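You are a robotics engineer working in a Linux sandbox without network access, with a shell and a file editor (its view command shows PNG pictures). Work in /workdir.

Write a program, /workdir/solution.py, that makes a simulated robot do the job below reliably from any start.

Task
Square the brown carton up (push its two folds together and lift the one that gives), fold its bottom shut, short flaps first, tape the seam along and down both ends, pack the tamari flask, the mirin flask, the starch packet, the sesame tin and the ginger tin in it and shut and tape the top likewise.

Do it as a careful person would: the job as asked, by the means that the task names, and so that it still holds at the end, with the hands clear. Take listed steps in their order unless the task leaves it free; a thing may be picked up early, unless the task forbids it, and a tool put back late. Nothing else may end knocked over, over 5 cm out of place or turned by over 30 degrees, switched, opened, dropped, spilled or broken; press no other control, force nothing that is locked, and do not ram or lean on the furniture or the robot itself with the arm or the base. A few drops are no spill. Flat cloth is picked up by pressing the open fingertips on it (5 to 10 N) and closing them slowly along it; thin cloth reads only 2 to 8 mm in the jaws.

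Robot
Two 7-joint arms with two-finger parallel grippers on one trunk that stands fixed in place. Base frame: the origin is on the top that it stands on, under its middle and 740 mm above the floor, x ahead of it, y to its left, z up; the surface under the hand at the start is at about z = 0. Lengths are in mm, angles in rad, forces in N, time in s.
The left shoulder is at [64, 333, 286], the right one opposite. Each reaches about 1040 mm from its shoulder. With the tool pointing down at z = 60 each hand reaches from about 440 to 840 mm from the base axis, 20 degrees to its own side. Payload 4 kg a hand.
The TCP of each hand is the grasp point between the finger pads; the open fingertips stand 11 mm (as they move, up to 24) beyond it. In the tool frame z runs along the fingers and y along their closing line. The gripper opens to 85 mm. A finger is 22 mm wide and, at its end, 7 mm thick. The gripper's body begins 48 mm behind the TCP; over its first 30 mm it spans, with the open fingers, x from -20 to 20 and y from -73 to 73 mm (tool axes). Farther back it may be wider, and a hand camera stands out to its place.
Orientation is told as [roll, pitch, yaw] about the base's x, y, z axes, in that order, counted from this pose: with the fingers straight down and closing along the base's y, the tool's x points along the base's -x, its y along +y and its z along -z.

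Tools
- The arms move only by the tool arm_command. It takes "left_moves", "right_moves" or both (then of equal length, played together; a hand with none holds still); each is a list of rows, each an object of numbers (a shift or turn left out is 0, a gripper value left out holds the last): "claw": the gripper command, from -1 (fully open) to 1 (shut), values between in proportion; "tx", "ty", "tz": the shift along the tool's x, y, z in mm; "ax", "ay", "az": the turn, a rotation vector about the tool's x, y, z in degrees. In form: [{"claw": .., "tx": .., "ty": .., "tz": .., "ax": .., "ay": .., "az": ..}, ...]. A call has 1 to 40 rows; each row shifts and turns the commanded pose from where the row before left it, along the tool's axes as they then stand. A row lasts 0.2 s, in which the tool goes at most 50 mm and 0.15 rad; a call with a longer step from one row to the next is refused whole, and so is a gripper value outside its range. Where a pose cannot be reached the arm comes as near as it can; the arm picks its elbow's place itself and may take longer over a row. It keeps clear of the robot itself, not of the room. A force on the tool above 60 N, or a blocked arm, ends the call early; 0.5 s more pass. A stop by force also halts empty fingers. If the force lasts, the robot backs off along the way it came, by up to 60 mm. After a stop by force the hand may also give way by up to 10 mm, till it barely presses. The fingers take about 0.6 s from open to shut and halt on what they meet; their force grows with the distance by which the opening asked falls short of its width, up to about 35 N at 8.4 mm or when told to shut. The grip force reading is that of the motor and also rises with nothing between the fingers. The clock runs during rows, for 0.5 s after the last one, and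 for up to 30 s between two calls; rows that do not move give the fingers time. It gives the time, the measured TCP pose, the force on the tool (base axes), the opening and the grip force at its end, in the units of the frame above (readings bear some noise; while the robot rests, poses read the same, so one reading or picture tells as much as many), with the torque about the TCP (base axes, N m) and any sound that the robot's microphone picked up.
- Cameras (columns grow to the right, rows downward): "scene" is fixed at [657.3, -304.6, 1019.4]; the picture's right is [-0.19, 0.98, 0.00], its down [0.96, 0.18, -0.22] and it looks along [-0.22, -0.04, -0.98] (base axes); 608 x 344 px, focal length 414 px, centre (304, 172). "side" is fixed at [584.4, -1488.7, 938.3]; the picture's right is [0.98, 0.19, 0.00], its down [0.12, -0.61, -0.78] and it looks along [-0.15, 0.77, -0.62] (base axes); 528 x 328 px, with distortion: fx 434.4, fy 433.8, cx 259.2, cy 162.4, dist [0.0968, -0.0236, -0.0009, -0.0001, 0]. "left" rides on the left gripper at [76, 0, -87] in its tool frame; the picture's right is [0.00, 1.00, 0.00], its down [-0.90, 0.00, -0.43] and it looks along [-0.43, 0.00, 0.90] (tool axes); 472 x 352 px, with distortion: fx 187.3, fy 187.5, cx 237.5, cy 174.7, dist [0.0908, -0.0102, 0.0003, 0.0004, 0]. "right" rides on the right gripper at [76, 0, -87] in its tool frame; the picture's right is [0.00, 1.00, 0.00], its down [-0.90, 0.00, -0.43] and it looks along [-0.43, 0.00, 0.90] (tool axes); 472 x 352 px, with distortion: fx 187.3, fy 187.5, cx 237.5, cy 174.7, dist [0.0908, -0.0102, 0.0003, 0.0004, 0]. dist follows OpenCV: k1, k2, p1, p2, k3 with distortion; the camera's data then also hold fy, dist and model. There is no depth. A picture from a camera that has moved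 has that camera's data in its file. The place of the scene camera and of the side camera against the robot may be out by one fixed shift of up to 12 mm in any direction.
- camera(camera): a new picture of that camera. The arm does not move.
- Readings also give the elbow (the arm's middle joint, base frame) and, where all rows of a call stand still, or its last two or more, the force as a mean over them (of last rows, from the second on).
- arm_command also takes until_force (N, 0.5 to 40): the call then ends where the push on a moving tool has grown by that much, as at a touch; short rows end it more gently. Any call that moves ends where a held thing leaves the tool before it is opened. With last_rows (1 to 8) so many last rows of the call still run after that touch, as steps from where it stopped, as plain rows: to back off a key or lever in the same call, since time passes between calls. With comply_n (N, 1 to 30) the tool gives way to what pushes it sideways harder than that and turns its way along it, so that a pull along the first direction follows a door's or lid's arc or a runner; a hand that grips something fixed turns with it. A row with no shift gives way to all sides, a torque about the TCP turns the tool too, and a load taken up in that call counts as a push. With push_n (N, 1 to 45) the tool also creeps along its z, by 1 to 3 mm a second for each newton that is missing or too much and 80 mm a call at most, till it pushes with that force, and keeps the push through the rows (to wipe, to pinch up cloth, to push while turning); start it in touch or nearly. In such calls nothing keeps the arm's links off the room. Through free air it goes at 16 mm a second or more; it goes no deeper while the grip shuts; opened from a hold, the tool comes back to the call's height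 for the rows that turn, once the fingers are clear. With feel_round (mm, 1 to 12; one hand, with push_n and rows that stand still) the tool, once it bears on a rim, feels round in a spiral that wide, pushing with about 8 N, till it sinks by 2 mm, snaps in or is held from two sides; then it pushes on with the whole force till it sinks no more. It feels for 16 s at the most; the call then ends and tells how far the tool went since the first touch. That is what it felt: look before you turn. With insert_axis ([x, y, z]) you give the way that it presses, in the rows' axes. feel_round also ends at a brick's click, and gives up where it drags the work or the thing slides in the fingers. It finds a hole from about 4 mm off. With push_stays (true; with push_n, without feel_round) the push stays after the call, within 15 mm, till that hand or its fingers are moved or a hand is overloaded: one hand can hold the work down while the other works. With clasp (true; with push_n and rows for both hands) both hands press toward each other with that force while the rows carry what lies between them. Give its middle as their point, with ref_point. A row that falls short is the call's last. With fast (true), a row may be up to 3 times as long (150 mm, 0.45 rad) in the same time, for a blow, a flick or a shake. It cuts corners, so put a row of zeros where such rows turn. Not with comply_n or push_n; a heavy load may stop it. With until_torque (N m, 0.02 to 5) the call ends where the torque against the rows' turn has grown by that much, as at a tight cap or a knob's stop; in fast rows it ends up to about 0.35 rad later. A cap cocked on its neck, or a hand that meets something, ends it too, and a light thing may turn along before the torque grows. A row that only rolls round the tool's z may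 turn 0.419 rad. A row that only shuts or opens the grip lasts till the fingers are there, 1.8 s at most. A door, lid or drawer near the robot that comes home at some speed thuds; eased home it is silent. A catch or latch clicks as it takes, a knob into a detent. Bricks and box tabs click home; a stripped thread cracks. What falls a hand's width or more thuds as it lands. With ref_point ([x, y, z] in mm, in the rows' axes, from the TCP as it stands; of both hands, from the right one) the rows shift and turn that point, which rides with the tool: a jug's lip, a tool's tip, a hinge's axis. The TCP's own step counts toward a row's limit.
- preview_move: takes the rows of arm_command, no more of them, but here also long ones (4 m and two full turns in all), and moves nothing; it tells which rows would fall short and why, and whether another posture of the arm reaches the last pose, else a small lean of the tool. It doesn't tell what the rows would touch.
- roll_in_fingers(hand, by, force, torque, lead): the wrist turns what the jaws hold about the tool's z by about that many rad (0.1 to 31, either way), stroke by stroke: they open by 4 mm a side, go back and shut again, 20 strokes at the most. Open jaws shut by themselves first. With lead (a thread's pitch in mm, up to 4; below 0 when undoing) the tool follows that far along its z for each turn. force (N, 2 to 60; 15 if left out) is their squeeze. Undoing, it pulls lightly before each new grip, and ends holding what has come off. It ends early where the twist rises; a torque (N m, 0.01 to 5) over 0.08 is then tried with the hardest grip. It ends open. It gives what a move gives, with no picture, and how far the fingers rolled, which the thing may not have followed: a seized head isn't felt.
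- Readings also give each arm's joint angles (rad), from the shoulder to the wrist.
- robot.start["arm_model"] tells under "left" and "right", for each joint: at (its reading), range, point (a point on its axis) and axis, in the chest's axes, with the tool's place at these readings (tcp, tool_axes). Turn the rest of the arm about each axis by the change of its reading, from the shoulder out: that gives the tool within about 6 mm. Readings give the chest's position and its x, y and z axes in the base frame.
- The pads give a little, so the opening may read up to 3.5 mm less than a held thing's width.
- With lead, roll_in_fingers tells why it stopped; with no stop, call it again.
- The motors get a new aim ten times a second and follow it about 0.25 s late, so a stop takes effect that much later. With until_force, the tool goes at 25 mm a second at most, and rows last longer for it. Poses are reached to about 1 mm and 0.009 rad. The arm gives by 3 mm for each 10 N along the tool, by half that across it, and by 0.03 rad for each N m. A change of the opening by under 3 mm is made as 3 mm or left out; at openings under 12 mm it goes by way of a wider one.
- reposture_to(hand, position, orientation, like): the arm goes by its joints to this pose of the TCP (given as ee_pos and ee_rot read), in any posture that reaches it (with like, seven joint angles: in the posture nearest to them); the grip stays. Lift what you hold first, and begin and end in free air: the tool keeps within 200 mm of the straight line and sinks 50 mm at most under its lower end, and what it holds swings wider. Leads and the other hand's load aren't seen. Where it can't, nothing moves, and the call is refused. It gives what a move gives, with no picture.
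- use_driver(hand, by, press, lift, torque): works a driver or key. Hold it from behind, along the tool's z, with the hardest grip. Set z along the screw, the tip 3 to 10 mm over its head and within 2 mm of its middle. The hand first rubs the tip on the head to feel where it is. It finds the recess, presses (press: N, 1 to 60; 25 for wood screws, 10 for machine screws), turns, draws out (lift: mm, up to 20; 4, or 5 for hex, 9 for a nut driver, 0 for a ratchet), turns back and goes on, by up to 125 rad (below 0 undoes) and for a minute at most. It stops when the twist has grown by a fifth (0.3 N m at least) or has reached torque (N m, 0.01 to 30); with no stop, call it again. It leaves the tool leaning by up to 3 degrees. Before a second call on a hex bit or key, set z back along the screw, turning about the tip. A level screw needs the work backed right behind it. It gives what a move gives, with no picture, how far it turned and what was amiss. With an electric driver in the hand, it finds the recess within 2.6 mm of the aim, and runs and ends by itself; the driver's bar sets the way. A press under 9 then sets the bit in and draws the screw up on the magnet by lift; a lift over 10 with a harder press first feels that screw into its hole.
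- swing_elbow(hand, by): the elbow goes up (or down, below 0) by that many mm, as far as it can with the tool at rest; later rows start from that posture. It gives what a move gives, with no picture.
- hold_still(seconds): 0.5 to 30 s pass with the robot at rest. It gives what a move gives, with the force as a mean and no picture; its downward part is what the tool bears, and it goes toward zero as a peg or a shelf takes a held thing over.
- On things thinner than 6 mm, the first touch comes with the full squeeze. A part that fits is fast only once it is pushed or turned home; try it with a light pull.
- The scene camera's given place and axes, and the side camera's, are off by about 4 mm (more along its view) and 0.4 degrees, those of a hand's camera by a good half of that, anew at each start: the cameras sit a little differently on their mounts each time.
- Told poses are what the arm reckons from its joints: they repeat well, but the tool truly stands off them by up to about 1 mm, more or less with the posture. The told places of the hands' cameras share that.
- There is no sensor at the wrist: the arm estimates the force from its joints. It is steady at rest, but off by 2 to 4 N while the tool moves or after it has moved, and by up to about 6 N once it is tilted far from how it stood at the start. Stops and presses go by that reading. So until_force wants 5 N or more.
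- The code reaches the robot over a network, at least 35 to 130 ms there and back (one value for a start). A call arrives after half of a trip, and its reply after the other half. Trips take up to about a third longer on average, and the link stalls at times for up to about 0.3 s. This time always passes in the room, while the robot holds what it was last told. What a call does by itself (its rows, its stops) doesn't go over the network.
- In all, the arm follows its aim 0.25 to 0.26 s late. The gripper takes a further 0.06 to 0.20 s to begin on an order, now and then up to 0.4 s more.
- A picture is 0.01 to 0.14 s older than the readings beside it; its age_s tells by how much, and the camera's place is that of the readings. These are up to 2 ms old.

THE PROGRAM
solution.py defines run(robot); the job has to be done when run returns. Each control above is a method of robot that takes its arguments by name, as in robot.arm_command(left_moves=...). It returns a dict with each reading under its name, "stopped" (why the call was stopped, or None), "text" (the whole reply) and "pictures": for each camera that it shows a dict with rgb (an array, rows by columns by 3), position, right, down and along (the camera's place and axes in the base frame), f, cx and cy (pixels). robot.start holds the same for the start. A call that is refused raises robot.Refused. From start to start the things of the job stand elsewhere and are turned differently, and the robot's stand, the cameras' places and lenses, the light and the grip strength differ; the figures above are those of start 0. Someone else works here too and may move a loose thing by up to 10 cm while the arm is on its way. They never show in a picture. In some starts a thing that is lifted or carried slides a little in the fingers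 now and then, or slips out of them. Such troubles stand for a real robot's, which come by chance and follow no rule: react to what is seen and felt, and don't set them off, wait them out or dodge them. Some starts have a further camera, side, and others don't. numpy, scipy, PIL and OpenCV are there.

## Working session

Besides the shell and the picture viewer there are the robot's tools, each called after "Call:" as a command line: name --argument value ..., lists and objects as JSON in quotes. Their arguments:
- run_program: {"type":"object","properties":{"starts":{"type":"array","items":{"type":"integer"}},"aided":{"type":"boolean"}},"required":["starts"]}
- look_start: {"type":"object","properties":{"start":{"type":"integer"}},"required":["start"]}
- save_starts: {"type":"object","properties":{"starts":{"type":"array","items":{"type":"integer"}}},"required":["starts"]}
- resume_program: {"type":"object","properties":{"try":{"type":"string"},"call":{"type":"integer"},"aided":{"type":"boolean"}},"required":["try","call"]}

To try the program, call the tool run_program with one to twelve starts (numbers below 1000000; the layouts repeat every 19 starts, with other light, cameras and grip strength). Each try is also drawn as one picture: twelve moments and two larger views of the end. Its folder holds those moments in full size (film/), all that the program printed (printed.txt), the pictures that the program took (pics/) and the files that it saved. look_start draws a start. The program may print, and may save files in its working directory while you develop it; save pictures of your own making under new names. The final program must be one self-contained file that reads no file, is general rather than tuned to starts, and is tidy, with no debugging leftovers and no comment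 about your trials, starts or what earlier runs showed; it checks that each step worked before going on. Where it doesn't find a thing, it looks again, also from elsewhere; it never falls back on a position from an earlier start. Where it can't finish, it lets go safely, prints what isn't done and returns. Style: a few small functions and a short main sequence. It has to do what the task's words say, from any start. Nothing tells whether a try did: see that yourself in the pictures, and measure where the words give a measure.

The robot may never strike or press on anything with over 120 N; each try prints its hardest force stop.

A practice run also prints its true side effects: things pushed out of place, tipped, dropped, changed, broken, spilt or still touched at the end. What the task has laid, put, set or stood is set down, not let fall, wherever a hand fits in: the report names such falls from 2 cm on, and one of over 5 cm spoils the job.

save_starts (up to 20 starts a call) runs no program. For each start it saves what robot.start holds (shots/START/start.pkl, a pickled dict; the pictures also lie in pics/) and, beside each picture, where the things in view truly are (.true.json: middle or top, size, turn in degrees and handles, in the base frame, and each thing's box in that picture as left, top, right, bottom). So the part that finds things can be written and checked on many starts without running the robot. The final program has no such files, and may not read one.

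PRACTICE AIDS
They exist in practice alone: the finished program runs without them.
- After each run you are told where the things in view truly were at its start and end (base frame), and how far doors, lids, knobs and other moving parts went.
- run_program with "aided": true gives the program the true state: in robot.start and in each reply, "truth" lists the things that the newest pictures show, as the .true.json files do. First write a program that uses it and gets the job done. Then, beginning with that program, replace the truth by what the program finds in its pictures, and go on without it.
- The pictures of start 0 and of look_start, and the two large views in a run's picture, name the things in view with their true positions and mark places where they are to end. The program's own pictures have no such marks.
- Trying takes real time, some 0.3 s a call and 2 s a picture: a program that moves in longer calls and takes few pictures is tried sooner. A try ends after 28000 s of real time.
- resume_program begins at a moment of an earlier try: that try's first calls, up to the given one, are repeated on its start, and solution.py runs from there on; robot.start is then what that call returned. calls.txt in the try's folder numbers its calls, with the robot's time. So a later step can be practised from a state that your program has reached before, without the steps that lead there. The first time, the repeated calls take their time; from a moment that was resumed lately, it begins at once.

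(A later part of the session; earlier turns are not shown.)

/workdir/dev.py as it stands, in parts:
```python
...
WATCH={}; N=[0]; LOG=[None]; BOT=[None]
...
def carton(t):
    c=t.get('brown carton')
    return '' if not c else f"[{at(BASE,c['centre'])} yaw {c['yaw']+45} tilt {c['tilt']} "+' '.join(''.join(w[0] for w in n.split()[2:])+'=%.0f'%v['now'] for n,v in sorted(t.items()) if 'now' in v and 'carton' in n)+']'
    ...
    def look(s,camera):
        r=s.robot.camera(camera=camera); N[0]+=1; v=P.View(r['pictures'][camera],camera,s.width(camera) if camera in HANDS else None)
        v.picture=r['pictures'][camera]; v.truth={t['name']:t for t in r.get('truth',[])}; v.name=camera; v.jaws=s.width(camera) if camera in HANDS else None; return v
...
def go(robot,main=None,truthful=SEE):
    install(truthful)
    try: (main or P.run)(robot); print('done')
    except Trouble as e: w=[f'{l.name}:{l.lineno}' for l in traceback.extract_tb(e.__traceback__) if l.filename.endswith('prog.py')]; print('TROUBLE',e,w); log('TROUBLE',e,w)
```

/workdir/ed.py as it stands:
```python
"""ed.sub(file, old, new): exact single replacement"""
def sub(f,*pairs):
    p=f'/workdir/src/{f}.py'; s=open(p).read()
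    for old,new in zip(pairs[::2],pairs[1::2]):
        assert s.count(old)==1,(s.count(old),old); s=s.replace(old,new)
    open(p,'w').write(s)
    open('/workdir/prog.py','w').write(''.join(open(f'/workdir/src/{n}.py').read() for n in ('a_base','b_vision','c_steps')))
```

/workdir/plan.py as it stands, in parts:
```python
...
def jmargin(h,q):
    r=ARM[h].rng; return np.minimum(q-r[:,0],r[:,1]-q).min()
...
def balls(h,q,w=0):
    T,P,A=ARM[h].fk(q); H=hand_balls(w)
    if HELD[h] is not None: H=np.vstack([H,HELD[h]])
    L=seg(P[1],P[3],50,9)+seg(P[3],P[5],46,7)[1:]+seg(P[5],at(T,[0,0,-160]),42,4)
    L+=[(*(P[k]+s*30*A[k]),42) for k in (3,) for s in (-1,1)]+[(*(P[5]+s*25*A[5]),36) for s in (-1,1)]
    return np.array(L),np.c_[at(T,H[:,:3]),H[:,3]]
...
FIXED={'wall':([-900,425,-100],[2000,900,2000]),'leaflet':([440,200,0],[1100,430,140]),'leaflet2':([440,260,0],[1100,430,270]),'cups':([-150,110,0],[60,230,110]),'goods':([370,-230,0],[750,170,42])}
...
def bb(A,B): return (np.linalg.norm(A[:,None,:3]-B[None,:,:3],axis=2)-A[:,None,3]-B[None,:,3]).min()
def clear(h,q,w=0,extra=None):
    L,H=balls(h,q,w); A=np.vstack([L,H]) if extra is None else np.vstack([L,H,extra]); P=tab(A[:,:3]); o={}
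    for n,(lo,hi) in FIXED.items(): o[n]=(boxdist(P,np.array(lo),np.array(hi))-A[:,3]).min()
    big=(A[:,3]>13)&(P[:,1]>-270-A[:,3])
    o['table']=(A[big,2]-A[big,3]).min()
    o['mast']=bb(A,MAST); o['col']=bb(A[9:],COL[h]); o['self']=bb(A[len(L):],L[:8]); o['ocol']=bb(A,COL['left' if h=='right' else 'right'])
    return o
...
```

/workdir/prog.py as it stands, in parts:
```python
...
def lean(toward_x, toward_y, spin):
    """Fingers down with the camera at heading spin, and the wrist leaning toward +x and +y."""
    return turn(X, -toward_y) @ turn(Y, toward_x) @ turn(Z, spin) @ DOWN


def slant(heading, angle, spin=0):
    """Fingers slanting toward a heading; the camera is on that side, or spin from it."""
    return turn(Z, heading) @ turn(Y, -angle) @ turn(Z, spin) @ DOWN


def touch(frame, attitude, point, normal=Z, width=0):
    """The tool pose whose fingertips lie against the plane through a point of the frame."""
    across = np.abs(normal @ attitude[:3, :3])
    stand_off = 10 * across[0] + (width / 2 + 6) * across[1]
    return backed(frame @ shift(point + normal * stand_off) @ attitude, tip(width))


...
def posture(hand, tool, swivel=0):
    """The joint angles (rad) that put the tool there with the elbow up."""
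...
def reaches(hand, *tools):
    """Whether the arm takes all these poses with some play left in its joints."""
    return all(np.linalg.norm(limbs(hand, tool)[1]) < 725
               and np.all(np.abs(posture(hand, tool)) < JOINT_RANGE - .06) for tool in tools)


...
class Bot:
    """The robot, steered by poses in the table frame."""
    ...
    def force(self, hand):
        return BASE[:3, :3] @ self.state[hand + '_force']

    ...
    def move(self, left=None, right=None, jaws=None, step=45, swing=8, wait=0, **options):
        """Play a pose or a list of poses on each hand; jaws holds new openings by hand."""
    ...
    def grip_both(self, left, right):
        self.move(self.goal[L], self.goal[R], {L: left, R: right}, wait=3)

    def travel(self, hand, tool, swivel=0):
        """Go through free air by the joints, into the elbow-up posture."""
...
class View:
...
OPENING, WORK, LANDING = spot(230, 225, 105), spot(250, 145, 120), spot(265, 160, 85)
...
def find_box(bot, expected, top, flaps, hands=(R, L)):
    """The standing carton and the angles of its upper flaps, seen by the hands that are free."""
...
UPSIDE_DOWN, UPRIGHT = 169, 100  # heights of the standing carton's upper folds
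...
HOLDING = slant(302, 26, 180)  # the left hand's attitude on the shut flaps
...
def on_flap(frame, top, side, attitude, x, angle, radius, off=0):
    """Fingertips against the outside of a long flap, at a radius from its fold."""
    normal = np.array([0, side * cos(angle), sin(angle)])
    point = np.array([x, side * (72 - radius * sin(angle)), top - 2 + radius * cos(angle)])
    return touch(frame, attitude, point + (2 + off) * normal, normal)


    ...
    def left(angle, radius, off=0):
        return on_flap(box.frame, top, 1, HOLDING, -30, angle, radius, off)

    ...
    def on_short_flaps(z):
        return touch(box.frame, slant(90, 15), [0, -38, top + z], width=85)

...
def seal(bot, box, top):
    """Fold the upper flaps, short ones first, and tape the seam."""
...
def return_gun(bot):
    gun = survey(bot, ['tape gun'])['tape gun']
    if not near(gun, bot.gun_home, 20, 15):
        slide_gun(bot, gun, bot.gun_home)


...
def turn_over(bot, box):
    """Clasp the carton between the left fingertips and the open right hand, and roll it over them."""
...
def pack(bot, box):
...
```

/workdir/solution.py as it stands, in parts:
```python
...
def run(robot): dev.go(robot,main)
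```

```bash
cd /workdir; cat runs/058_start11/printed.txt; cat mont.py; cat dry.py
```

```text
a [-1.5  0.4 -0.8] [ 0.7 -1.9 -0.6] [[175.4  96.2 119. ] yaw -54.0 tilt 90 bbf=-26 btf=-1 bw=93 fbf=-3 ftf=1 lbf=70 lw=87 rbf=70 rw=87]
b [-1.6  2.  -0.8] [-0.9 -2.2 -1.2] [[173.9  94.8 119. ] yaw -55.0 tilt 88 bbf=-10 btf=-1 bw=92 fbf=1 ftf=1 lbf=70 lw=88 rbf=70 rw=88]
5 [-0.3  1.7 -2.5] [-0.7 -3.3 -1.3] [[178.9  98.3 119. ] yaw -56.0 tilt 88 bbf=4 btf=-1 bw=92 fbf=4 ftf=1 lbf=70 lw=88 rbf=70 rw=88]
12 [0.7 6.4 1.5] [-0.  -7.4  0.1] [[178.2  97.6 119. ] yaw -57.0 tilt 89 bbf=8 btf=-1 bw=90 fbf=8 ftf=1 lbf=70 lw=90 rbf=70 rw=90]
20 [ 3.6 18.2  8.7] [  0.8 -20.5   1.5] [[178.2  97.6 119. ] yaw -57.0 tilt 89 bbf=9 btf=-1 bw=90 fbf=9 ftf=2 lbf=71 lw=90 rbf=70 rw=90]
30 [ 7.4 30.  19.1] [ -2.  -27.6  10.8] [[178.9  98.3 119. ] yaw -57.0 tilt 90 bbf=9 btf=1 bw=90 fbf=9 ftf=2 lbf=71 lw=90 rbf=71 rw=90]
done
import sys, cv2, numpy as np
# usage: mont.py out scale cols files...
out,k,cols=sys.argv[1],float(sys.argv[2]),int(sys.argv[3])
ims=[]
for f in sys.argv[4:]:
    box=None
    if ':' in f: f,b=f.split(':'); box=list(map(int,b.split(',')))
    im=cv2.imread(f)
    if box: im=im[box[1]:box[3],box[0]:box[2]]
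    im=cv2.resize(im,None,fx=k,fy=k,interpolation=cv2.INTER_CUBIC if k>=1 else cv2.INTER_AREA)
    cv2.putText(im,f.split('/')[-1][:-4],(3,14),0,.5,(0,255,0),1); ims.append(im)
H=max(i.shape[0] for i in ims); W=max(i.shape[1] for i in ims)
ims=[cv2.copyMakeBorder(i,0,H-i.shape[0],0,W-i.shape[1],0) for i in ims]
while len(ims)%cols: ims.append(np.zeros_like(ims[0]))
cv2.imwrite(out,np.vstack([np.hstack(ims[i:i+cols]) for i in range(0,len(ims),cols)]))
"""dry.py layouts...: the whole program on the fake robot"""
import sys,os,pickle,traceback,numpy as np
import plan, util, prog as P, dev
from prog import *
from plan import Fake,boxdist,balls,bb,clear,jmargin,tab
[plan.FIXED.pop(k) for k in ('goods','leaflet','leaflet2')]
os.makedirs('/tmp/dry',exist_ok=True); os.chdir('/tmp/dry')
W={}; LIM=float(os.environ.get('LIM',12))
class F2(Fake):
    def check(s,hands):
        b=W['bot']
        for h in hands:
            if h=='right': plan.HELD[h]=None if not b or b.carrying!='tape gun' else np.c_[at(inv(GUN_GRASP),plan.GUN[:,:3]),plan.GUN[:,3]]
            c=clear(h,s.q[h],s.w[h]); c['joint']=jmargin(h,s.q[h])*100; c.pop('table') if b and b.carrying=='tape gun' else 0
            c['arms']=bb(*[np.vstack(balls(k,s.q[k],s.w[k])) for k in HANDS])
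            A=np.vstack(balls(h,s.q[h],s.w[h])); A=A[A[:,3]>(0 if s.trav else 20)]; Pt=tab(A[:,:3])
            for n,f in W['things'].items():
                if n in GOODS and (not b or b.carrying!=n): z=np.array(GOODS[n].size); c[n[:3]]=(boxdist(at(inv(f),Pt),-z*[.5,.5,0],z*[.5,.5,1])-A[:,3]).min()
            AA=np.vstack(balls(h,s.q[h],s.w[h])); z=np.array(BACK_OF_TABLE[1]); c['leaflet']=(boxdist(at(inv(BACK_OF_TABLE[0]),tab(AA[:,:3])),-z*[.5,.5,0],z*[.5,.5,1])-AA[:,3]).min()
            if W.get('box') and s.trav:
                (F,fl),top=W['box']; Q=at(inv(F),Pt); d=[boxdist(Q,np.array([-104,-74,0]),np.array([104,74,top]))]
                for i,a in enumerate(fl):
                    G=turn(Z,(0,180,90,-90)[i])@shift(102 if i<2 else 72,0,top-2)@turn(Y,-a); hw=70 if i<2 else 100
                    d.append(boxdist(at(inv(G),Q),np.array([-2,-hw,0]),np.array([2,hw,72])))
                c['box']=(np.min(d,axis=0)-A[:,3]).min()+8
            for k,v in c.items():
                if v<s.worst.get((h,k),(LIM,))[0]: s.worst[h,k]=(v,s.q[h].round(2).tolist())
    def report(s):
        if s.worst: W['msgs'].append(f'{s.n} {dev.where()} '+'; '.join(f'{h[0]}.{k} {v[0]:.0f}'+(f' {v[1]}' if k=='joint' else '') for (h,k),v in s.worst.items()))
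        s.worst={}; s.n+=1; s.log.append((dict(s.q),dict(s.w)))
    def arm_command(s,**k): s.trav=False; return Fake.arm_command(s,**k)
    def reposture_to(s,**k): s.trav=True; return Fake.reposture_to(s,**k)
oi=Bot.__init__
def init(s,r): oi(s,r); W['bot']=s
Bot.__init__=init; Bot.look=lambda s,c:None
oc=P.check
P.check=lambda g,c: None if 'fingers' in str(c) else oc(g,c)
P.search_table=lambda v,names:{n:W['things'][n] for n in names}
P.locate=lambda v,n,f:W['things'][n]
def lb(v,e,top,fl): W['box']=(Box(e,tuple(fl)),top); return W['box'][0]
P.locate_box=lb; P.gun_grasp=lambda *a:GUN_GRASP; P.is_taped=lambda *a:True
def ins(v,n,b): W['things'].pop(n); return True
P.is_inside=ins
sg=P.slide_gun
def slide(bot,gun,goal):
    ol=P.locate; k=[0]
    def l(v,n,f):
        k[0]+=1
        if k[0]==2: W['things'][n]=goal
        return W['things'][n]
    P.locate=l
    try: return sg(bot,gun,goal)
    finally: P.locate=ol
P.slide_gun=slide
for n in ('fold_short_flaps','fold_long_flaps','splay','unsplay','turn_over'):
    pass
seen={}
for k in map(int,sys.argv[1:]):
    st=util.start(k); t=util.truth(k); f=F2(st)
    W.clear(); W.update(bot=None,msgs=[],things={n:dev.tframe(t,n) for n in ['carton',*GOODS]}); W['things']['tape gun']=dev.rough_gun(st['pictures']['scene'])
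    print('== layout',k,'gun',dev.xyy(W['things']['tape gun']))
    try: P.run(f)
    except Exception as e: print('ERR',repr(e),[f'{l.name}:{l.lineno}' for l in traceback.extract_tb(e.__traceback__) if 'prog' in l.filename],{h:f.q[h].round(2).tolist() for h in HANDS})
    for m in W['msgs']:
        key=m.split(' ',1)[1].split('[')[0]
        if key not in seen: print('  ',m)
        seen[key]=1
    pickle.dump(f.log,open('/tmp/dry/log.pkl','wb')); print('   t %.0f calls %d'%(f.t,f.n))
```

```bash
cd /workdir; python mont.py v/a.png 2 3 runs/057_start11/w0{23,25,27,29,31}.png:130,20,380,230 runs/058_start11/w12.png:130,20,380,230 2>&1 | tail -1; ls v | head -3; python - <<'E'
import cv2,glob
fs=[f'/workdir/runs/057_start11/w0{k}.png' for k in (23,27,29,31)]+['/workdir/runs/058_start11/w12.png','/workdir/runs/058_start11/w30.png']
import subprocess
subprocess.run(['python','mont.py','v/a.png','2','3']+[f+':100,20,350,230' for f in fs])
E
```

```text
TypeError: 'NoneType' object is not subscriptable
a.png
all_scene_a.png
all_scene_b.png
```

View /workdir/v/a.png

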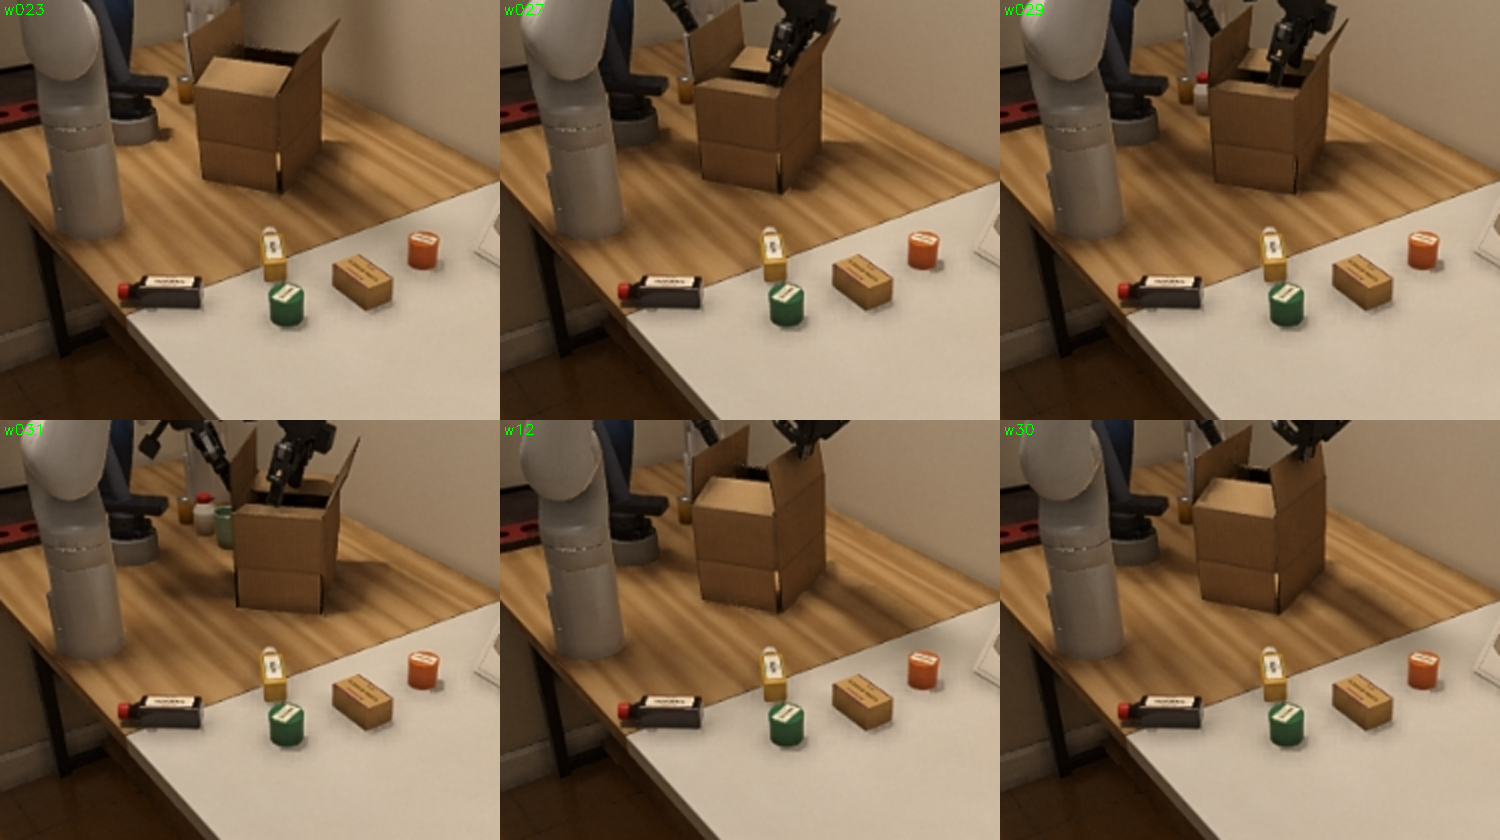

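```bash
cd /workdir; cat > solution.py <<'E'
import sys; sys.path.insert(0,'/workdir')
import dev
from prog import *
import prog as P
def main(robot):
    bot=Bot(robot); top=169
    box=find_box(bot,WORK,169,(70,70,0,-26)); F=box.frame
    def st(tag):
        v=bot.look('side'); cv2.imwrite(f'w{tag}.png',v.picture['rgb'][:,:,::-1]); print(tag,bot.force(L)@F[:3,:3],bot.force(R)@F[:3,:3],dev.carton(v.truth))
    l=lambda a,r,off=0:on_flap(F,top,1,HOLDING,0,a,r,off)
    h=lambda z:touch(F,slant(90,15),[0,-36,top+z],width=85)
    bot.grip_both(0,85); bot.travel(L,l(-3,105,4)); bot.travel(R,h(100))
    bot.move([l(-3,64,10)]*2,[h(23),h(-30)],step=20,wait=2); st('a')
    for a in (0,10,20,30,40,50,60,75,90):
        bot.move(l(a,64-a/4),bot.goal[R],step=4,wait=2); st(str(a))
def run(robot): dev.go(robot,main)
E
```

```text
(no output)
```

Call:
resume_program --try "056_start11" --call 56 --aided true

```text
start 11: the program ran to its end; ended at 181 s after 29 calls; force stops 0; side effects: carton left bottom is still touched; carton back bottom is still touched; carton right bottom is still touched; carton front bottom is still touched; picture: runs/059_start11/film.png
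truly, at the start (base frame, mm): brown carton middle [510.0, -629.0, 2.0], turned -45.0 degrees; tamari flask middle [225.0, -512.0, 17.0], turned -172.0 degrees; brown carton inside top [480.0, -658.0, 74.0], turned -45.0 degrees; mirin flask middle [347.0, -388.0, 17.0], turned 107.0 degrees; starch packet middle [482.0, -446.0, 18.0], turned 135.0 degrees; sesame tin middle [394.0, -518.0, 19.0], turned 68.0 degrees; ginger tin middle [556.0, -355.0, 20.0], turned -20.0 degrees; brown carton left wall middle [489.0, -607.0, 8.0], turned to 2.0 degrees (shut 90.0, open 0.0); brown carton left bottom flap middle [432.0, -664.0, 8.0], turned to 0.0 degrees (shut 90.0, open 0.0); brown carton front bottom flap middle [451.0, -688.0, 2.0], turned to 0.0 degrees (shut 90.0, open 0.0); brown carton left top flap middle [545.0, -551.0, 8.0], turned to 0.0 degrees (shut 90.0, open 0.0); brown carton front top flap middle [569.0, -569.0, 2.0], turned to 0.0 degrees (shut 90.0, open 0.0); brown carton back wall middle [609.0, -728.0, 11.0], turned to 178.0 degrees (shut 90.0, open 0.0); brown carton back bottom flap middle [549.0, -787.0, 11.0], turned to 0.0 degrees (shut 90.0, open 0.0); brown carton back top flap middle [668.0, -668.0, 11.0], turned to 0.0 degrees (shut 90.0, open 0.0); brown carton right wall middle [630.0, -749.0, 4.0], turned to 2.0 degrees (shut 90.0, open 0.0)
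truly, at the end (base frame, mm): brown carton middle [186.0, -56.0, 119.0], turned -99.0 degrees; tamari flask middle [225.0, -512.0, 17.0], turned -172.0 degrees; brown carton inside top [257.0, -67.0, 161.0], turned -99.0 degrees; mirin flask middle [347.0, -388.0, 17.0], turned 107.0 degrees; starch packet middle [482.0, -446.0, 18.0], turned 135.0 degrees; sesame tin middle [394.0, -518.0, 19.0], turned 68.0 degrees; ginger tin middle [556.0, -355.0, 20.0], turned -20.0 degrees; brown carton front bottom flap middle [221.0, -62.0, 170.0], turned to 85.4 degrees (shut 90.0, open 0.0); brown carton back wall middle [327.0, -86.0, 119.0], turned to 92.7 degrees (shut 90.0, open 0.0); brown carton back bottom flap middle [347.0, -89.0, 196.0], turned to -34.1 degrees (shut 90.0, open 0.0); brown carton left bottom flap middle [267.0, -2.0, 147.0], turned to 115.9 degrees (shut 90.0, open 0.0); brown carton right bottom flap middle [247.0, -138.0, 151.0], turned to 110.4 degrees (shut 90.0, open 0.0); brown carton left wall middle [273.0, 30.0, 119.0], turned to 87.3 degrees (shut 90.0, open 0.0); brown carton right wall middle [240.0, -171.0, 119.0], turned to 87.3 degrees (shut 90.0, open 0.0); brown carton back top flap middle [330.0, -86.0, 35.0], turned to -5.7 degrees (shut 90.0, open 0.0); brown carton left top flap middle [273.0, 30.0, 39.0], turned to 0.0 degrees (shut 90.0, open 0.0)
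truly, parts that move: brown carton left wall turns from 90 (shut) to 0 (open) degrees: 2 at the start, 2 to 87.3 on the way, 87.3 at the end; brown carton left bottom flap turns from 90 (shut) to 0 (open) degrees: 0 at the start, 0 to 115.9 on the way, 115.9 at the end; brown carton front bottom flap turns from 90 (shut) to 0 (open) degrees: 0 at the start, -3.5 to 85.4 on the way, 85.4 at the end; brown carton left top flap turns from 90 (shut) to 0 (open) degrees: 0 at the start, 0 to 0 on the way, 0 at the end; brown carton front top flap turns from 90 (shut) to 0 (open) degrees: 0 at the start, 0 to 0.8 on the way, 0.8 at the end; brown carton back wall turns from 90 (shut) to 0 (open) degrees: 178 at the start, 92.7 to 178 on the way, 92.7 at the end; brown carton back bottom flap turns from 90 (shut) to 0 (open) degrees: 0 at the start, -34.1 to 0 on the way, -34.1 at the end; brown carton back top flap turns from 90 (shut) to 0 (open) degrees: 0 at the start, -5.7 to 0 on the way, -5.7 at the end
a [-0.9 -0.2 -0.8] [ 2.3 -2.5 13. ] [[174.7  94.  119. ] yaw -54.0 tilt 90 bbf=-31 btf=-2 bw=93 fbf=-4 lbf=114 ltf=0 lw=87 rbf=109 rw=87]
0 [ 0.7  0.8 -0.9] [ 2.2 -2.6 12.8] [[173.9  94.8 119. ] yaw -54.0 tilt 90 bbf=-31 btf=-2 bw=93 fbf=1 lbf=114 ltf=0 lw=87 rbf=109 rw=87]
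10 [-1.2  3.7  1.1] [ 0.6 -3.2 13.5] [[175.4  94.8 119. ] yaw -54.0 tilt 90 bbf=-31 btf=-2 bw=93 fbf=9 lbf=114 ltf=0 lw=87 rbf=109 rw=87]
20 [-1.7  5.3  2.6] [ 1.2 -4.1 13.4] [[176.1  95.5 119. ] yaw -54.0 tilt 90 bbf=-31 btf=-1 bw=93 fbf=17 lbf=114 ltf=0 lw=87 rbf=109 rw=87]
30 [-0.2  4.3  2.3] [ 1.2 -4.4 13.3] [[176.1  95.5 119. ] yaw -54.0 tilt 90 bbf=-31 btf=-1 bw=93 fbf=27 lbf=114 ltf=0 lw=87 rbf=109 rw=87]
40 [-0.6  3.6  5.1] [ 1.3 -4.3 13.5] [[176.1  95.5 119. ] yaw -54.0 tilt 90 bbf=-31 btf=-1 bw=93 fbf=37 lbf=114 ltf=0 lw=87 rbf=109 rw=87]
50 [-1.9  2.3  4.8] [ 1.3 -3.6 13.5] [[175.4  94.8 119. ] yaw -54.0 tilt 90 bbf=-31 btf=-2 bw=93 fbf=47 lbf=114 ltf=0 lw=87 rbf=109 rw=87]
60 [-2.1  0.4  4.3] [ 1.5 -2.6 13.4] [[174.7  95.5 119. ] yaw -54.0 tilt 90 bbf=-31 btf=-2 bw=93 fbf=57 lbf=115 ltf=0 lw=87 rbf=109 rw=87]
75 [-0.4  0.2  7.5] [ 1.7 -1.7 13. ] [[173.2  94.  119. ] yaw -54.0 tilt 90 bbf=-32 btf=-3 bw=93 fbf=71 lbf=115 ltf=0 lw=87 rbf=110 rw=87]
90 [ 0.4 -2.3  5.8] [ 3.1 -1.1 11.2] [[171.1  91.9 119. ] yaw -54.0 tilt 90 bbf=-34 btf=-6 bw=93 fbf=85 lbf=116 ltf=0 lw=87 rbf=110 rw=87]
done
```

```bash
cd /workdir; sed -n '/^def balls/,/^class Fake/p' plan.py | head -70; cat > /tmp/sf.py <<'E'
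import sys; sys.path.insert(0,'/workdir')
import numpy as np, itertools
from prog import *
import plan
from plan import balls,bb,clear,jmargin
[plan.FIXED.pop(k) for k in ('goods','leaflet','leaflet2')]
def q(h,T,sw=0): return posture(h,T,sw)
res=[]
for top in (169,100):
  F=WORK
  for lx,ly,rx,ry,sl,sr in itertools.product((0,8,15),(0,6),(0,-8,-15),(0,-6),(0,),(180,)):
    w={}
    for inward,z,share in ((35,28,.7),(50,1,1),(52,-37,1),(50,101,1)):
        Tl=touch(F,lean(lx*share,ly*share,sl),[102-inward,0,top+z],0*Z); Tr=touch(F,lean(rx*share,ry*share,sr),[-102+inward,0,top+z],0*Z)
        ql,qr=q(L,Tl,15),q(R,Tr)
        c={'arms':bb(np.vstack(balls(L,ql,0)),np.vstack(balls(R,qr,0))),'jl':jmargin(L,ql)*100,'jr':jmargin(R,qr)*100}
        c.update({'l'+k:v for k,v in clear(L,ql,0).items()}); c.update({'r'+k:v for k,v in clear(R,qr,0).items()})
        for k,v in c.items(): w[k]=min(w.get(k,999),v)
    print(top,lx,ly,rx,ry,{k:round(v) for k,v in w.items() if v<30})
E
python /tmp/sf.py | head -80
```

```text
def balls(h,q,w=0):
    T,P,A=ARM[h].fk(q); H=hand_balls(w)
    if HELD[h] is not None: H=np.vstack([H,HELD[h]])
    L=seg(P[1],P[3],50,9)+seg(P[3],P[5],46,7)[1:]+seg(P[5],at(T,[0,0,-160]),42,4)
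    L+=[(*(P[k]+s*30*A[k]),42) for k in (3,) for s in (-1,1)]+[(*(P[5]+s*25*A[5]),36) for s in (-1,1)]
    return np.array(L),np.c_[at(T,H[:,:3]),H[:,3]]
def tab(P): return at(inv(TABLE),P)
def boxdist(P,lo,hi):
    d=np.maximum(np.maximum(lo-P,P-hi),-1e9); return np.linalg.norm(np.maximum(d,0),axis=-1)+np.minimum(d.max(-1),0)
FIXED={'wall':([-900,425,-100],[2000,900,2000]),'leaflet':([440,200,0],[1100,430,140]),'leaflet2':([440,260,0],[1100,430,270]),'cups':([-150,110,0],[60,230,110]),'goods':([370,-230,0],[750,170,42])}
MAST=np.array(seg(np.array([0,0,30.]),np.array([0,0,130.]),60,3)+seg(np.array([0,0,130.]),np.array([-100,0,800.]),30,14))
COL={h:np.array(seg(SH[h]*[1,1,0],SH[h],48,6)) for h in HANDS}
def bb(A,B): return (np.linalg.norm(A[:,None,:3]-B[None,:,:3],axis=2)-A[:,None,3]-B[None,:,3]).min()
def clear(h,q,w=0,extra=None):
    L,H=balls(h,q,w); A=np.vstack([L,H]) if extra is None else np.vstack([L,H,extra]); P=tab(A[:,:3]); o={}
    for n,(lo,hi) in FIXED.items(): o[n]=(boxdist(P,np.array(lo),np.array(hi))-A[:,3]).min()
    big=(A[:,3]>13)&(P[:,1]>-270-A[:,3])
    o['table']=(A[big,2]-A[big,3]).min()
    o['mast']=bb(A,MAST); o['col']=bb(A[9:],COL[h]); o['self']=bb(A[len(L):],L[:8]); o['ocol']=bb(A,COL['left' if h=='right' else 'right'])
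    return o
def best(h,T,w=0,q0=None,sw=np.radians([0,15,-15,30,-30,50,-50,70,-70]),skip=(),flips=(1,-1)):
    out=[]
    for s in sw:
        for f in flips:
            q=srs(h,T,s,f)
            if q is None: return None
            m=jmargin(h,q)
            if m<.05: continue
            c=min(v for k,v in clear(h,q,w).items() if k not in skip)
            if q0 is not None: c=min([c]+[v+10 for a in (.25,.5,.75) for k,v in clear(h,q0+(q-q0)*a,w).items() if k not in skip])
            out.append((abs(s)*.5+max(0,.4-m)*3+max(0,50-c)/25+(0 if q0 is None else np.abs(q-q0).sum()*.05),q,m,c))
    return min(out,key=lambda a:a[0]) if out else None
def view(b,h,eye,target):
    """put the hand camera at eye, any roll"""
    o=[]
    for r in range(0,360,30):
        T=aim(eye,np.array(target,float)-eye,y=[.01,.02,-1])@turn(Z,r)@inv(CAM); k=best(h,T,85,b.q(h))
        if k and k[3]>10: o.append((k[0],r,T,k[1]))
    for c,r,T,q in sorted(o)[:4]:
        try: b.repose(h,T,q); return True
        except b.robot.Refused as e: print('view refused',q.round(2).tolist())
    print('no view'); return False
def goto(b,h,T,w=0,sw=0):
    q=srs(h,T,np.radians(sw))
    if q is None: raise RuntimeError('no posture')
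    b.repose(h,T,q)
    if np.abs(b.q(h)-q).max()>.3: print('   goto',h,'want',q.round(2).tolist(),'got',b.q(h).round(2).tolist())
class Refused(Exception): pass
class Fake:
169 0 0 0 0 {'arms': -40}
169 0 0 0 -6 {'arms': -36}
169 0 0 -8 0 {'arms': -33, 'jr': 21}
169 0 0 -8 -6 {'arms': -30, 'jr': 26}
169 0 0 -15 0 {'arms': -17, 'jr': 11}
169 0 0 -15 -6 {'arms': -15, 'jr': 17}
169 0 6 0 0 {'arms': -35}
169 0 6 0 -6 {'arms': -22}
169 0 6 -8 0 {'arms': -30, 'jr': 21}
169 0 6 -8 -6 {'arms': -19, 'jr': 26}
169 0 6 -15 0 {'arms': -15, 'jr': 11}
169 0 6 -15 -6 {'arms': -7, 'jr': 17}
169 8 0 0 0 {'arms': -36}
169 8 0 0 -6 {'arms': -33}
169 8 0 -8 0 {'arms': -17, 'jr': 21}
169 8 0 -8 -6 {'arms': -16, 'jr': 26}
169 8 0 -15 0 {'arms': 1, 'jr': 11}
169 8 0 -15 -6 {'arms': 2, 'jr': 17}
169 8 6 0 0 {'arms': -34}
169 8 6 0 -6 {'arms': -22}
169 8 6 -8 0 {'arms': -16, 'jr': 21}
169 8 6 -8 -6 {'arms': -9, 'jr': 26}
169 8 6 -15 0 {'arms': 1, 'jr': 11}
169 8 6 -15 -6 {'arms': 7, 'jr': 17}
169 15 0 0 0 {'arms': -18}
169 15 0 0 -6 {'arms': -17}
169 15 0 -8 0 {'arms': 1, 'jr': 21}
169 15 0 -8 -6 {'arms': 2, 'jr': 26}
169 15 0 -15 0 {'arms': 19, 'jr': 11}
169 15 0 -15 -6 {'arms': 20, 'jr': 17}
169 15 6 0 0 {'arms': -19}
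169 15 6 0 -6 {'arms': -12}
169 15 6 -8 0 {'arms': 0, 'jr': 21}
169 15 6 -8 -6 {'arms': 5, 'jr': 26}
169 15 6 -15 0 {'arms': 18, 'jr': 11}
169 15 6 -15 -6 {'arms': 21, 'jr': 17}
100 0 0 0 0 {'arms': -41, 'jr': 22}
100 0 0 0 -6 {'arms': -36, 'jr': 28}
100 0 0 -8 0 {'arms': -33, 'jr': 10}
100 0 0 -8 -6 {'arms': -29, 'jr': 16}
100 0 0 -15 0 {'arms': -16, 'jr': 0}
100 0 0 -15 -6 {'arms': -14, 'jr': 7}
100 0 6 0 0 {'arms': -35, 'jr': 22}
100 0 6 0 -6 {'arms': -22, 'jr': 28}
100 0 6 -8 0 {'arms': -29, 'jr': 10}
100 0 6 -8 -6 {'arms': -18, 'jr': 16}
100 0 6 -15 0 {'arms': -14, 'jr': 0}
100 0 6 -15 -6 {'arms': -6, 'jr': 7}
100 8 0 0 0 {'arms': -35, 'jr': 22}
100 8 0 0 -6 {'arms': -32, 'jr': 28}
100 8 0 -8 0 {'arms': -16, 'jr': 10}
100 8 0 -8 -6 {'arms': -14, 'jr': 16}
100 8 0 -15 0 {'arms': 2, 'jr': 0}
100 8 0 -15 -6 {'arms': 3, 'jr': 7}
100 8 6 0 0 {'arms': -33, 'jr': 22}
100 8 6 0 -6 {'arms': -21, 'jr': 28}
100 8 6 -8 0 {'arms': -14, 'jr': 10}
100 8 6 -8 -6 {'arms': -7, 'jr': 16}
100 8 6 -15 0 {'arms': 3, 'jr': 0}
100 8 6 -15 -6 {'arms': 8, 'jr': 7}
100 15 0 0 0 {'arms': -17, 'jr': 22}
100 15 0 0 -6 {'arms': -16, 'jr': 28}
100 15 0 -8 0 {'arms': 2, 'jr': 10}
100 15 0 -8 -6 {'arms': 3, 'jr': 16}
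100 15 0 -15 0 {'arms': 20, 'jr': 0}
100 15 0 -15 -6 {'arms': 21, 'jr': 7}
100 15 6 0 0 {'arms': -17, 'jr': 22}
100 15 6 0 -6 {'arms': -10, 'jr': 28}
100 15 6 -8 0 {'arms': 2, 'jr': 10}
100 15 6 -8 -6 {'arms': 7, 'jr': 16}
100 15 6 -15 0 {'arms': 20, 'jr': 0}
100 15 6 -15 -6 {'arms': 24, 'jr': 7}
```

```bash
cd /workdir; sed -i 's/itertools.product((0,8,15),(0,6),(0,-8,-15),(0,-6),(0,),(180,))/itertools.product((20,25,30),(0,),(-6,-10),(0,-4),(0,),(180,))/; s/if v<30/if v<60/' /tmp/sf.py; python /tmp/sf.py
```

```text
169 20 0 -6 0 {'arms': 9, 'jl': 48, 'jr': 24}
169 20 0 -6 -4 {'arms': 9, 'jl': 48, 'jr': 27}
169 20 0 -10 0 {'arms': 20, 'jl': 48, 'jr': 18}
169 20 0 -10 -4 {'arms': 19, 'jl': 48, 'jr': 22}
169 25 0 -6 0 {'arms': 23, 'jl': 43, 'jr': 24}
169 25 0 -6 -4 {'arms': 23, 'jl': 43, 'jr': 27}
169 25 0 -10 0 {'arms': 33, 'jl': 43, 'jr': 18}
169 25 0 -10 -4 {'arms': 33, 'jl': 43, 'jr': 22}
169 30 0 -6 0 {'arms': 36, 'jl': 38, 'jr': 24, 'lwall': 41}
169 30 0 -6 -4 {'arms': 36, 'jl': 38, 'jr': 27, 'lwall': 41}
169 30 0 -10 0 {'arms': 47, 'jl': 38, 'jr': 18, 'lwall': 41}
169 30 0 -10 -4 {'arms': 46, 'jl': 38, 'jr': 22, 'lwall': 41}
100 20 0 -6 0 {'arms': 11, 'jl': 41, 'jr': 13}
100 20 0 -6 -4 {'arms': 11, 'jl': 41, 'jr': 17}
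100 20 0 -10 0 {'arms': 21, 'jl': 41, 'jr': 7}
100 20 0 -10 -4 {'arms': 21, 'jl': 41, 'jr': 11}
100 25 0 -6 0 {'arms': 24, 'jl': 36, 'jr': 13}
100 25 0 -6 -4 {'arms': 24, 'jl': 36, 'jr': 17}
100 25 0 -10 0 {'arms': 34, 'jl': 36, 'jr': 7}
100 25 0 -10 -4 {'arms': 34, 'jl': 36, 'jr': 11}
100 30 0 -6 0 {'arms': 38, 'jl': 32, 'jr': 13, 'lwall': 43}
100 30 0 -6 -4 {'arms': 37, 'jl': 32, 'jr': 17, 'lwall': 43}
100 30 0 -10 0 {'arms': 48, 'jl': 32, 'jr': 7, 'lwall': 43}
100 30 0 -10 -4 {'arms': 48, 'jl': 32, 'jr': 11, 'lwall': 43}
```

```bash
cd /workdir; python - <<'E'
from ed import sub
sub('c_steps',
"""    left, right = ([touch(box.frame, lean(x * share, y * share, spin), [side * (102 - inward), 0, top + z], 0 * Z)
                    for inward, z, share in path] for side, x, y, spin in ((1, 0, 25, 0), (-1, -8, -20, 180)))""",
"""    left, right = ([touch(box.frame, lean(x * share, y * share, spin), [side * (102 - inward), 0, top + z], 0 * Z)
                    for inward, z, share in path] for side, x, y, spin in ((1, 25, 0, 0), (-1, -7, -4, 180)))""",
"bot.travel(L, left[0], swivel=15)","bot.travel(L, left[0])",
"""        return on_flap(box.frame, top, 1, HOLDING, -30, angle, radius, off)
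""","""        return on_flap(box.frame, top, 1, HOLDING, min(0, 30 - angle * 2 / 3), angle, radius, off)
""",
"[0, -38, top + z], width=85)","[0, -36, top + z], width=85)",
"""    bot.move([left(first, 60, 12)] * 2, [on_short_flaps(23), on_short_flaps(-14)], step=20)
    bot.go(L, [left(angle, 55 - angle / 6) for angle in np.linspace(first, 30, 6)], step=8, wait=2)
    bot.go(L, [left(angle, 55 - angle / 6) for angle in range(40, 91, 10)] + [left(90, 40, -4)], step=12, wait=2)
""","""    bot.move([left(first, 64, 12)] * 2, [on_short_flaps(23), on_short_flaps(-30)], step=20)
    sweep = [left(angle, 63 - angle / 4) for angle in np.linspace(first, 90, 16)]
    bot.go(L, [*sweep, left(90, 40, -4)], step=6, wait=2)
""",
"for x, y in ((740, -50), (560, -50), (900, -70))]","for x, y in ((740, -50), (560, -50), (800, -130))]")
import prog as P
print([P.reaches('right',s) for s in P.SURVEYS])
E
LIM=8 python dry.py 11
cat > solution.py <<'E'
import sys; sys.path.insert(0,'/workdir')
import dev
from prog import *
import prog as P
def main(robot):
    bot=Bot(robot); bot.gun_home=None
    box=find_box(bot,WORK,169,(0,0,0,-26))
    box = seal(bot, box, UPSIDE_DOWN)
    box = turn_over(bot, box)
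    box = pack(bot, box)
    seal(bot, box, UPRIGHT)
    return_gun(bot)
def run(robot):
    for f in ('fold_short_flaps','fold_long_flaps','run_tape'): dev.WATCH[f]='side'
    dev.go(robot,main)
E
```

```text
[True, True, True]
== layout 11 gun [1158.  -34.   90.]
   29 unfold:437 l.arms 5
   55 fold_long_flaps:503 r.arms 4
   76 run_tape:587 r.joint 4 [0.44, 0.55, -0.07, 1.08, -0.67, 2.0, -0.78]
   77 run_tape:589 r.joint 6 [0.51, 0.61, -0.08, 1.04, -0.73, 1.98, -0.9]
   87 run_tape:601 r.joint 4 [-1.17, 0.45, -0.96, 1.78, -0.23, 2.0, 0.16]
   105 turn_over:657 r.joint 8 [-0.11, 1.04, 0.51, 2.03, -0.87, 1.97, 1.5]
   231 fold_short_flaps:470 l.wall 5
   232 fold_short_flaps:471 l.wall -15
   233 fold_short_flaps:472 l.wall -4
   t 677 calls 289
```

Call:
resume_program --try "056_start11" --call 44 --aided true

```text
start 11: the program ran to its end; ended at 249 s after 68 calls; force stops 0; side effects: carton back bottom is still touched; carton front bottom is still touched; picture: runs/060_start11/film.png
truly, at the start (base frame, mm): brown carton middle [510.0, -629.0, 2.0], turned -45.0 degrees; tamari flask middle [225.0, -512.0, 17.0], turned -172.0 degrees; brown carton inside top [480.0, -658.0, 74.0], turned -45.0 degrees; mirin flask middle [347.0, -388.0, 17.0], turned 107.0 degrees; starch packet middle [482.0, -446.0, 18.0], turned 135.0 degrees; sesame tin middle [394.0, -518.0, 19.0], turned 68.0 degrees; ginger tin middle [556.0, -355.0, 20.0], turned -20.0 degrees; brown carton left wall middle [489.0, -607.0, 8.0], turned to 2.0 degrees (shut 90.0, open 0.0); brown carton left bottom flap middle [432.0, -664.0, 8.0], turned to 0.0 degrees (shut 90.0, open 0.0); brown carton front bottom flap middle [451.0, -688.0, 2.0], turned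 to 0.0 degrees (shut 90.0, open 0.0); brown carton left top flap middle [545.0, -551.0, 8.0], turned to 0.0 degrees (shut 90.0, open 0.0); brown carton front top flap middle [569.0, -569.0, 2.0], turned to 0.0 degrees (shut 90.0, open 0.0); brown carton back wall middle [609.0, -728.0, 11.0], turned to 178.0 degrees (shut 90.0, open 0.0); brown carton back bottom flap middle [549.0, -787.0, 11.0], turned to 0.0 degrees (shut 90.0, open 0.0); brown carton back top flap middle [668.0, -668.0, 11.0], turned to 0.0 degrees (shut 90.0, open 0.0); brown carton right wall middle [630.0, -749.0, 4.0], turned to 2.0 degrees (shut 90.0, open 0.0)
truly, at the end (base frame, mm): brown carton middle [204.0, -61.0, 119.0], turned -104.0 degrees; tamari flask middle [225.0, -512.0, 17.0], turned -172.0 degrees; brown carton inside top [274.0, -79.0, 161.0], turned -104.0 degrees; mirin flask middle [347.0, -388.0, 17.0], turned 107.0 degrees; starch packet middle [482.0, -446.0, 18.0], turned 135.0 degrees; sesame tin middle [394.0, -518.0, 19.0], turned 68.0 degrees; ginger tin middle [556.0, -355.0, 20.0], turned -20.0 degrees; brown carton right bottom flap middle [257.0, -140.0, 163.0], turned to 90.0 degrees (shut 90.0, open 0.0); brown carton front bottom flap middle [239.0, -70.0, 167.0], turned to 90.3 degrees (shut 90.0, open 0.0); brown carton back bottom flap middle [310.0, -83.0, 167.0], turned to 90.3 degrees (shut 90.0, open 0.0); brown carton right wall middle [249.0, -175.0, 119.0], turned to 92.2 degrees (shut 90.0, open 0.0); brown carton back wall middle [345.0, -92.0, 119.0], turned to 87.8 degrees (shut 90.0, open 0.0); brown carton left bottom flap middle [293.0, -13.0, 163.0], turned to 90.0 degrees (shut 90.0, open 0.0); brown carton right top flap middle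 [249.0, -175.0, 39.0], turned to -0.5 degrees (shut 90.0, open 0.0); brown carton left wall middle [300.0, 22.0, 119.0], turned to 92.2 degrees (shut 90.0, open 0.0); brown carton front top flap middle [204.0, -61.0, 35.0], turned to -0.7 degrees (shut 90.0, open 0.0)
truly, parts that move: brown carton left wall turns from 90 (shut) to 0 (open) degrees: 2 at the start, 2 to 92.8 on the way, 92.2 at the end; brown carton left bottom flap turns from 90 (shut) to 0 (open) degrees: 0 at the start, 0 to 131.3 on the way, 90 at the end; brown carton front bottom flap turns from 90 (shut) to 0 (open) degrees: 0 at the start, -1.2 to 90.9 on the way, 90.3 at the end; brown carton left top flap turns from 90 (shut) to 0 (open) degrees: 0 at the start, 0 to 0 on the way, 0 at the end; brown carton front top flap turns from 90 (shut) to 0 (open) degrees: 0 at the start, -0.7 to 2.1 on the way, -0.7 at the end; brown carton back wall turns from 90 (shut) to 0 (open) degrees: 178 at the start, 87.2 to 178 on the way, 87.8 at the end; brown carton back bottom flap turns from 90 (shut) to 0 (open) degrees: 0 at the start, -33.9 to 90.3 on the way, 90.3 at the end; brown carton back top flap turns from 90 (shut) to 0 (open) degrees: 0 at the start, -3.5 to 1.1 on the way, 1.1 at the end
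TROUBLE the tape gun did not slide into place ['seal:608', 'fetch_gun:546', 'slide_gun:536', 'check:23']
```

```bash
cd /workdir; cat > lg.sh <<'E'
#!/bin/sh
# lg.sh run [from [to]]: compact log
sed -e 's/  */ /g' -e 's/\[ /[/g' -e 's/\. / /g' -e 's/\.\]/]/g' -e 's/ [lrfb]tf=-\?[01] / /g' -e 's/ [lrfb]tf=-\?[01] / /g' runs/$1*/log.txt | grep -v 'find_box:[0-9]* [LR]\[' | sed -n "${2:-1},${3:-\$}p"
E
chmod +x lg.sh; ./lg.sh 060; ls runs/060_start11/pics | tail -5
```

```text
 #6 find_box:329 locate_box [248.9 145.7 120 ] [0 0 -1 -28] [[186 109.6 119 ] yaw -60.0 tilt 90 bbf=-28 bw=90 fbf=-1 lbf=0 lw=90 rbf=0 rw=90]
#7 113s fold_short_flaps:467 L[177 254 369] e0 F[-0.3 0.3 -0.8] w0.0 R[341 101 368] e1 F[-0.4 1.6 -0.3] w0.0 
 [[186 109.6 119 ] yaw -60.0 tilt 90 bbf=-28 bw=90 fbf=-1 lbf=0 lw=90 rbf=0 rw=90]
#9 117s fold_short_flaps:468 R[314 33 284] e0 F[-0.1 1.7 1.4] w0.0 
#10 119s fold_short_flaps:469 L[183 258 283] e1 F[-0.1 -0.4 -1 ] w0.0 
#11 123s fold_short_flaps:470 L[218 200 192] e1 F[0.3 1.1 4 ] w0.0 R[278 99 194] e1 F[2 -1.8 4.7] w0.0 
 [[185.3 111.7 119 ] yaw -60.0 tilt 90 bbf=-28 bw=91 fbf=-1 lbf=88 lw=89 rbf=83 rw=89]
#13 126s fold_short_flaps:471 L[218 197 154] e1 F[1.3 -2.8 1.9] w0.0 R[277 102 156] e1 F[0.7 2.3 3.9] w0.0 
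 [[185.3 111.7 119 ] yaw -60.0 tilt 90 bbf=-28 bw=91 fbf=-1 lbf=131 lw=89 rbf=129 rw=89]
#15 129s fold_short_flaps:472 L[218 199 291] e1 F[0.7 0.1 -0.8] w0.0 R[277 99 294] e0 F[-0.4 -0 -0.1] w0.0 
 [[185.3 111.7 119 ] yaw -60.0 tilt 90 bbf=-28 bw=91 fbf=-1 lbf=73 lw=89 rbf=72 rw=89]
 #22 find_box:329 locate_box [246.8 147.8 120 ] [73 72 -1 -28] [[185.3 111.7 119 ] yaw -60.0 tilt 90 bbf=-28 bw=91 fbf=-1 lbf=73 lw=89 rbf=72 rw=89]
#23 139s fold_long_flaps:497 L[178 254 369] e0 F[1.3 0.1 -1.1] w0.0 R[341 101 369] e0 F[-0.8 -0.7 -1.5] w85.1 
 [[185.3 111.7 119 ] yaw -60.0 tilt 90 bbf=-28 bw=91 fbf=-1 lbf=73 lw=89 rbf=72 rw=89]
#25 149s fold_long_flaps:498 L[163 93 293] e0 F[-0.4 0.1 -1.5] w0.0 
#26 160s fold_long_flaps:499 R[280 166 282] e1 F[-0.1 0.3 -0.1] w85.1 
#27 162s fold_long_flaps:500 L[157 89 252] e0 F[1.1 -1.8 -0.4] w0.0 R[282 169 156] e6 F[1.8 1.1 12.3] w85.1 
 [[181.7 111 119 ] yaw -60.0 tilt 90 bbf=-32 btf=-2 bw=92 fbf=-1 lbf=114 lw=88 rbf=111 rw=88]
#29 169s fold_long_flaps:502 L[230 98 194] e4 F[-0.9 3.6 5.7] w0.0 
 [[185.3 100.4 119 ] yaw -60.0 tilt 90 bbf=-34 btf=-4 bw=87 fbf=91 lbf=115 lw=93 rbf=111 rw=93]
#31 172s fold_long_flaps:503 R[280 167 281] e0 F[-0.3 0.4 -2.2] w85.1 
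 [[185.3 100.4 119 ] yaw -60.0 tilt 90 bbf=-28 bw=87 fbf=90 ftf=2 lbf=90 lw=93 rbf=90 rw=93]
#33 174s fold_long_flaps:504 R[373 237 267] e1 F[-0.8 -0.4 0.2] w0.0 
 [[185.3 100.4 119 ] yaw -60.0 tilt 90 bbf=-28 bw=87 fbf=90 ftf=2 lbf=90 lw=93 rbf=90 rw=93]
#35 179s fold_long_flaps:506 R[267 177 194] e4 F[0.1 -0.2 11.7] w0.0 
 [[186 99.7 119 ] yaw -60.0 tilt 90 bbf=90 bw=88 fbf=90 ftf=2 lbf=90 lw=92 rbf=90 rw=92]
#37 181s fold_long_flaps:507 L[271 93 191] e1 F[-3.8 -0.8 1.8] w65.5 
 [[186.7 100.4 119 ] yaw -60.0 tilt 90 bbf=90 bw=88 fbf=88 lbf=90 lw=92 rbf=90 rw=92]
#39 182s fold_long_flaps:508 L[271 93 188] e5 F[-4 0.4 7.8] w66.1 
 [[186.7 100.4 119 ] yaw -60.0 tilt 90 bbf=90 bw=88 fbf=90 lbf=90 lw=92 rbf=90 rw=92]
#41 184s fold_long_flaps:509 R[278 200 304] e0 F[-1.1 0.4 -0.5] w0.0 
 [[187.4 101.1 119 ] yaw -60.0 tilt 90 bbf=90 bw=88 fbf=90 lbf=90 lw=92 rbf=90 rw=92]
 #45 find_box:329 locate_box [249.6 137.9 120 ] [90 90 90 90] [[187.4 101.1 119 ] yaw -60.0 tilt 90 bbf=90 bw=88 fbf=90 lbf=90 lw=92 rbf=90 rw=92]
#46 196s survey:302 R[341 101 369] e1 F[-0.6 1.1 -1.8] w85.1 
#47 206s survey:304 R[740 -105 368] e1 F[-1.5 2.2 -0.1] w85.1 
 #49 survey:306 search_table {'tape gun': '[1146 -40 90]'} 
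#50 212s close_in:315 R[1147 -2 202] e0 F[1.3 -0.8 -0.3] w85.1 
 #51 close_in:316 locate tape gun None 
#52 213s survey:302 R[1147 -2 202] e0 F[1.3 -0.9 -0.4] w85.1 
#53 220s survey:304 R[740 -105 368] e1 F[1.3 0.9 -1.5] w85.1 
 #55 survey:306 search_table {'tape gun': '[1146 -40 90]'} 
#56 226s close_in:315 R[1147 -2 203] e1 F[0.1 -1.2 0.1] w85.1 
 #57 close_in:316 locate tape gun None 
#58 227s survey:302 R[1147 -2 203] e1 F[-0.4 -1.1 0.1] w85.1 
#59 234s survey:304 R[740 -105 368] e0 F[2.9 0.8 -0.9] w85.1 
 #61 survey:306 search_table {'tape gun': '[1146 -40 90]'} 
#62 240s close_in:315 R[1147 -3 202] e1 F[0.3 0.3 0.3] w85.1 
 #63 close_in:316 locate tape gun [1149.8 -45.3 90 ] 
#64 242s slide_gun:531 R[1152 -7 90] e3 F[1.1 -0.4 0.5] w70.3 
#65 243s slide_gun:532 R[1152 -7 73] e5 F[2.4 0.8 3.7] w70.3 
#66 248s slide_gun:533 R[960 14 72] e5 F[3.5 1.1 4.7] w70.8 
#67 249s slide_gun:534 R[958 14 201] e1 F[1.1 0 -0.8] w85.1 
 #68 slide_gun:535 locate tape gun None 
TROUBLE the tape gun did not slide into place ['seal:608', 'fetch_gun:546', 'slide_gun:536', 'check:23']
133_scene.png
135_right.json
135_right.png
141_right.json
141_right.png
```

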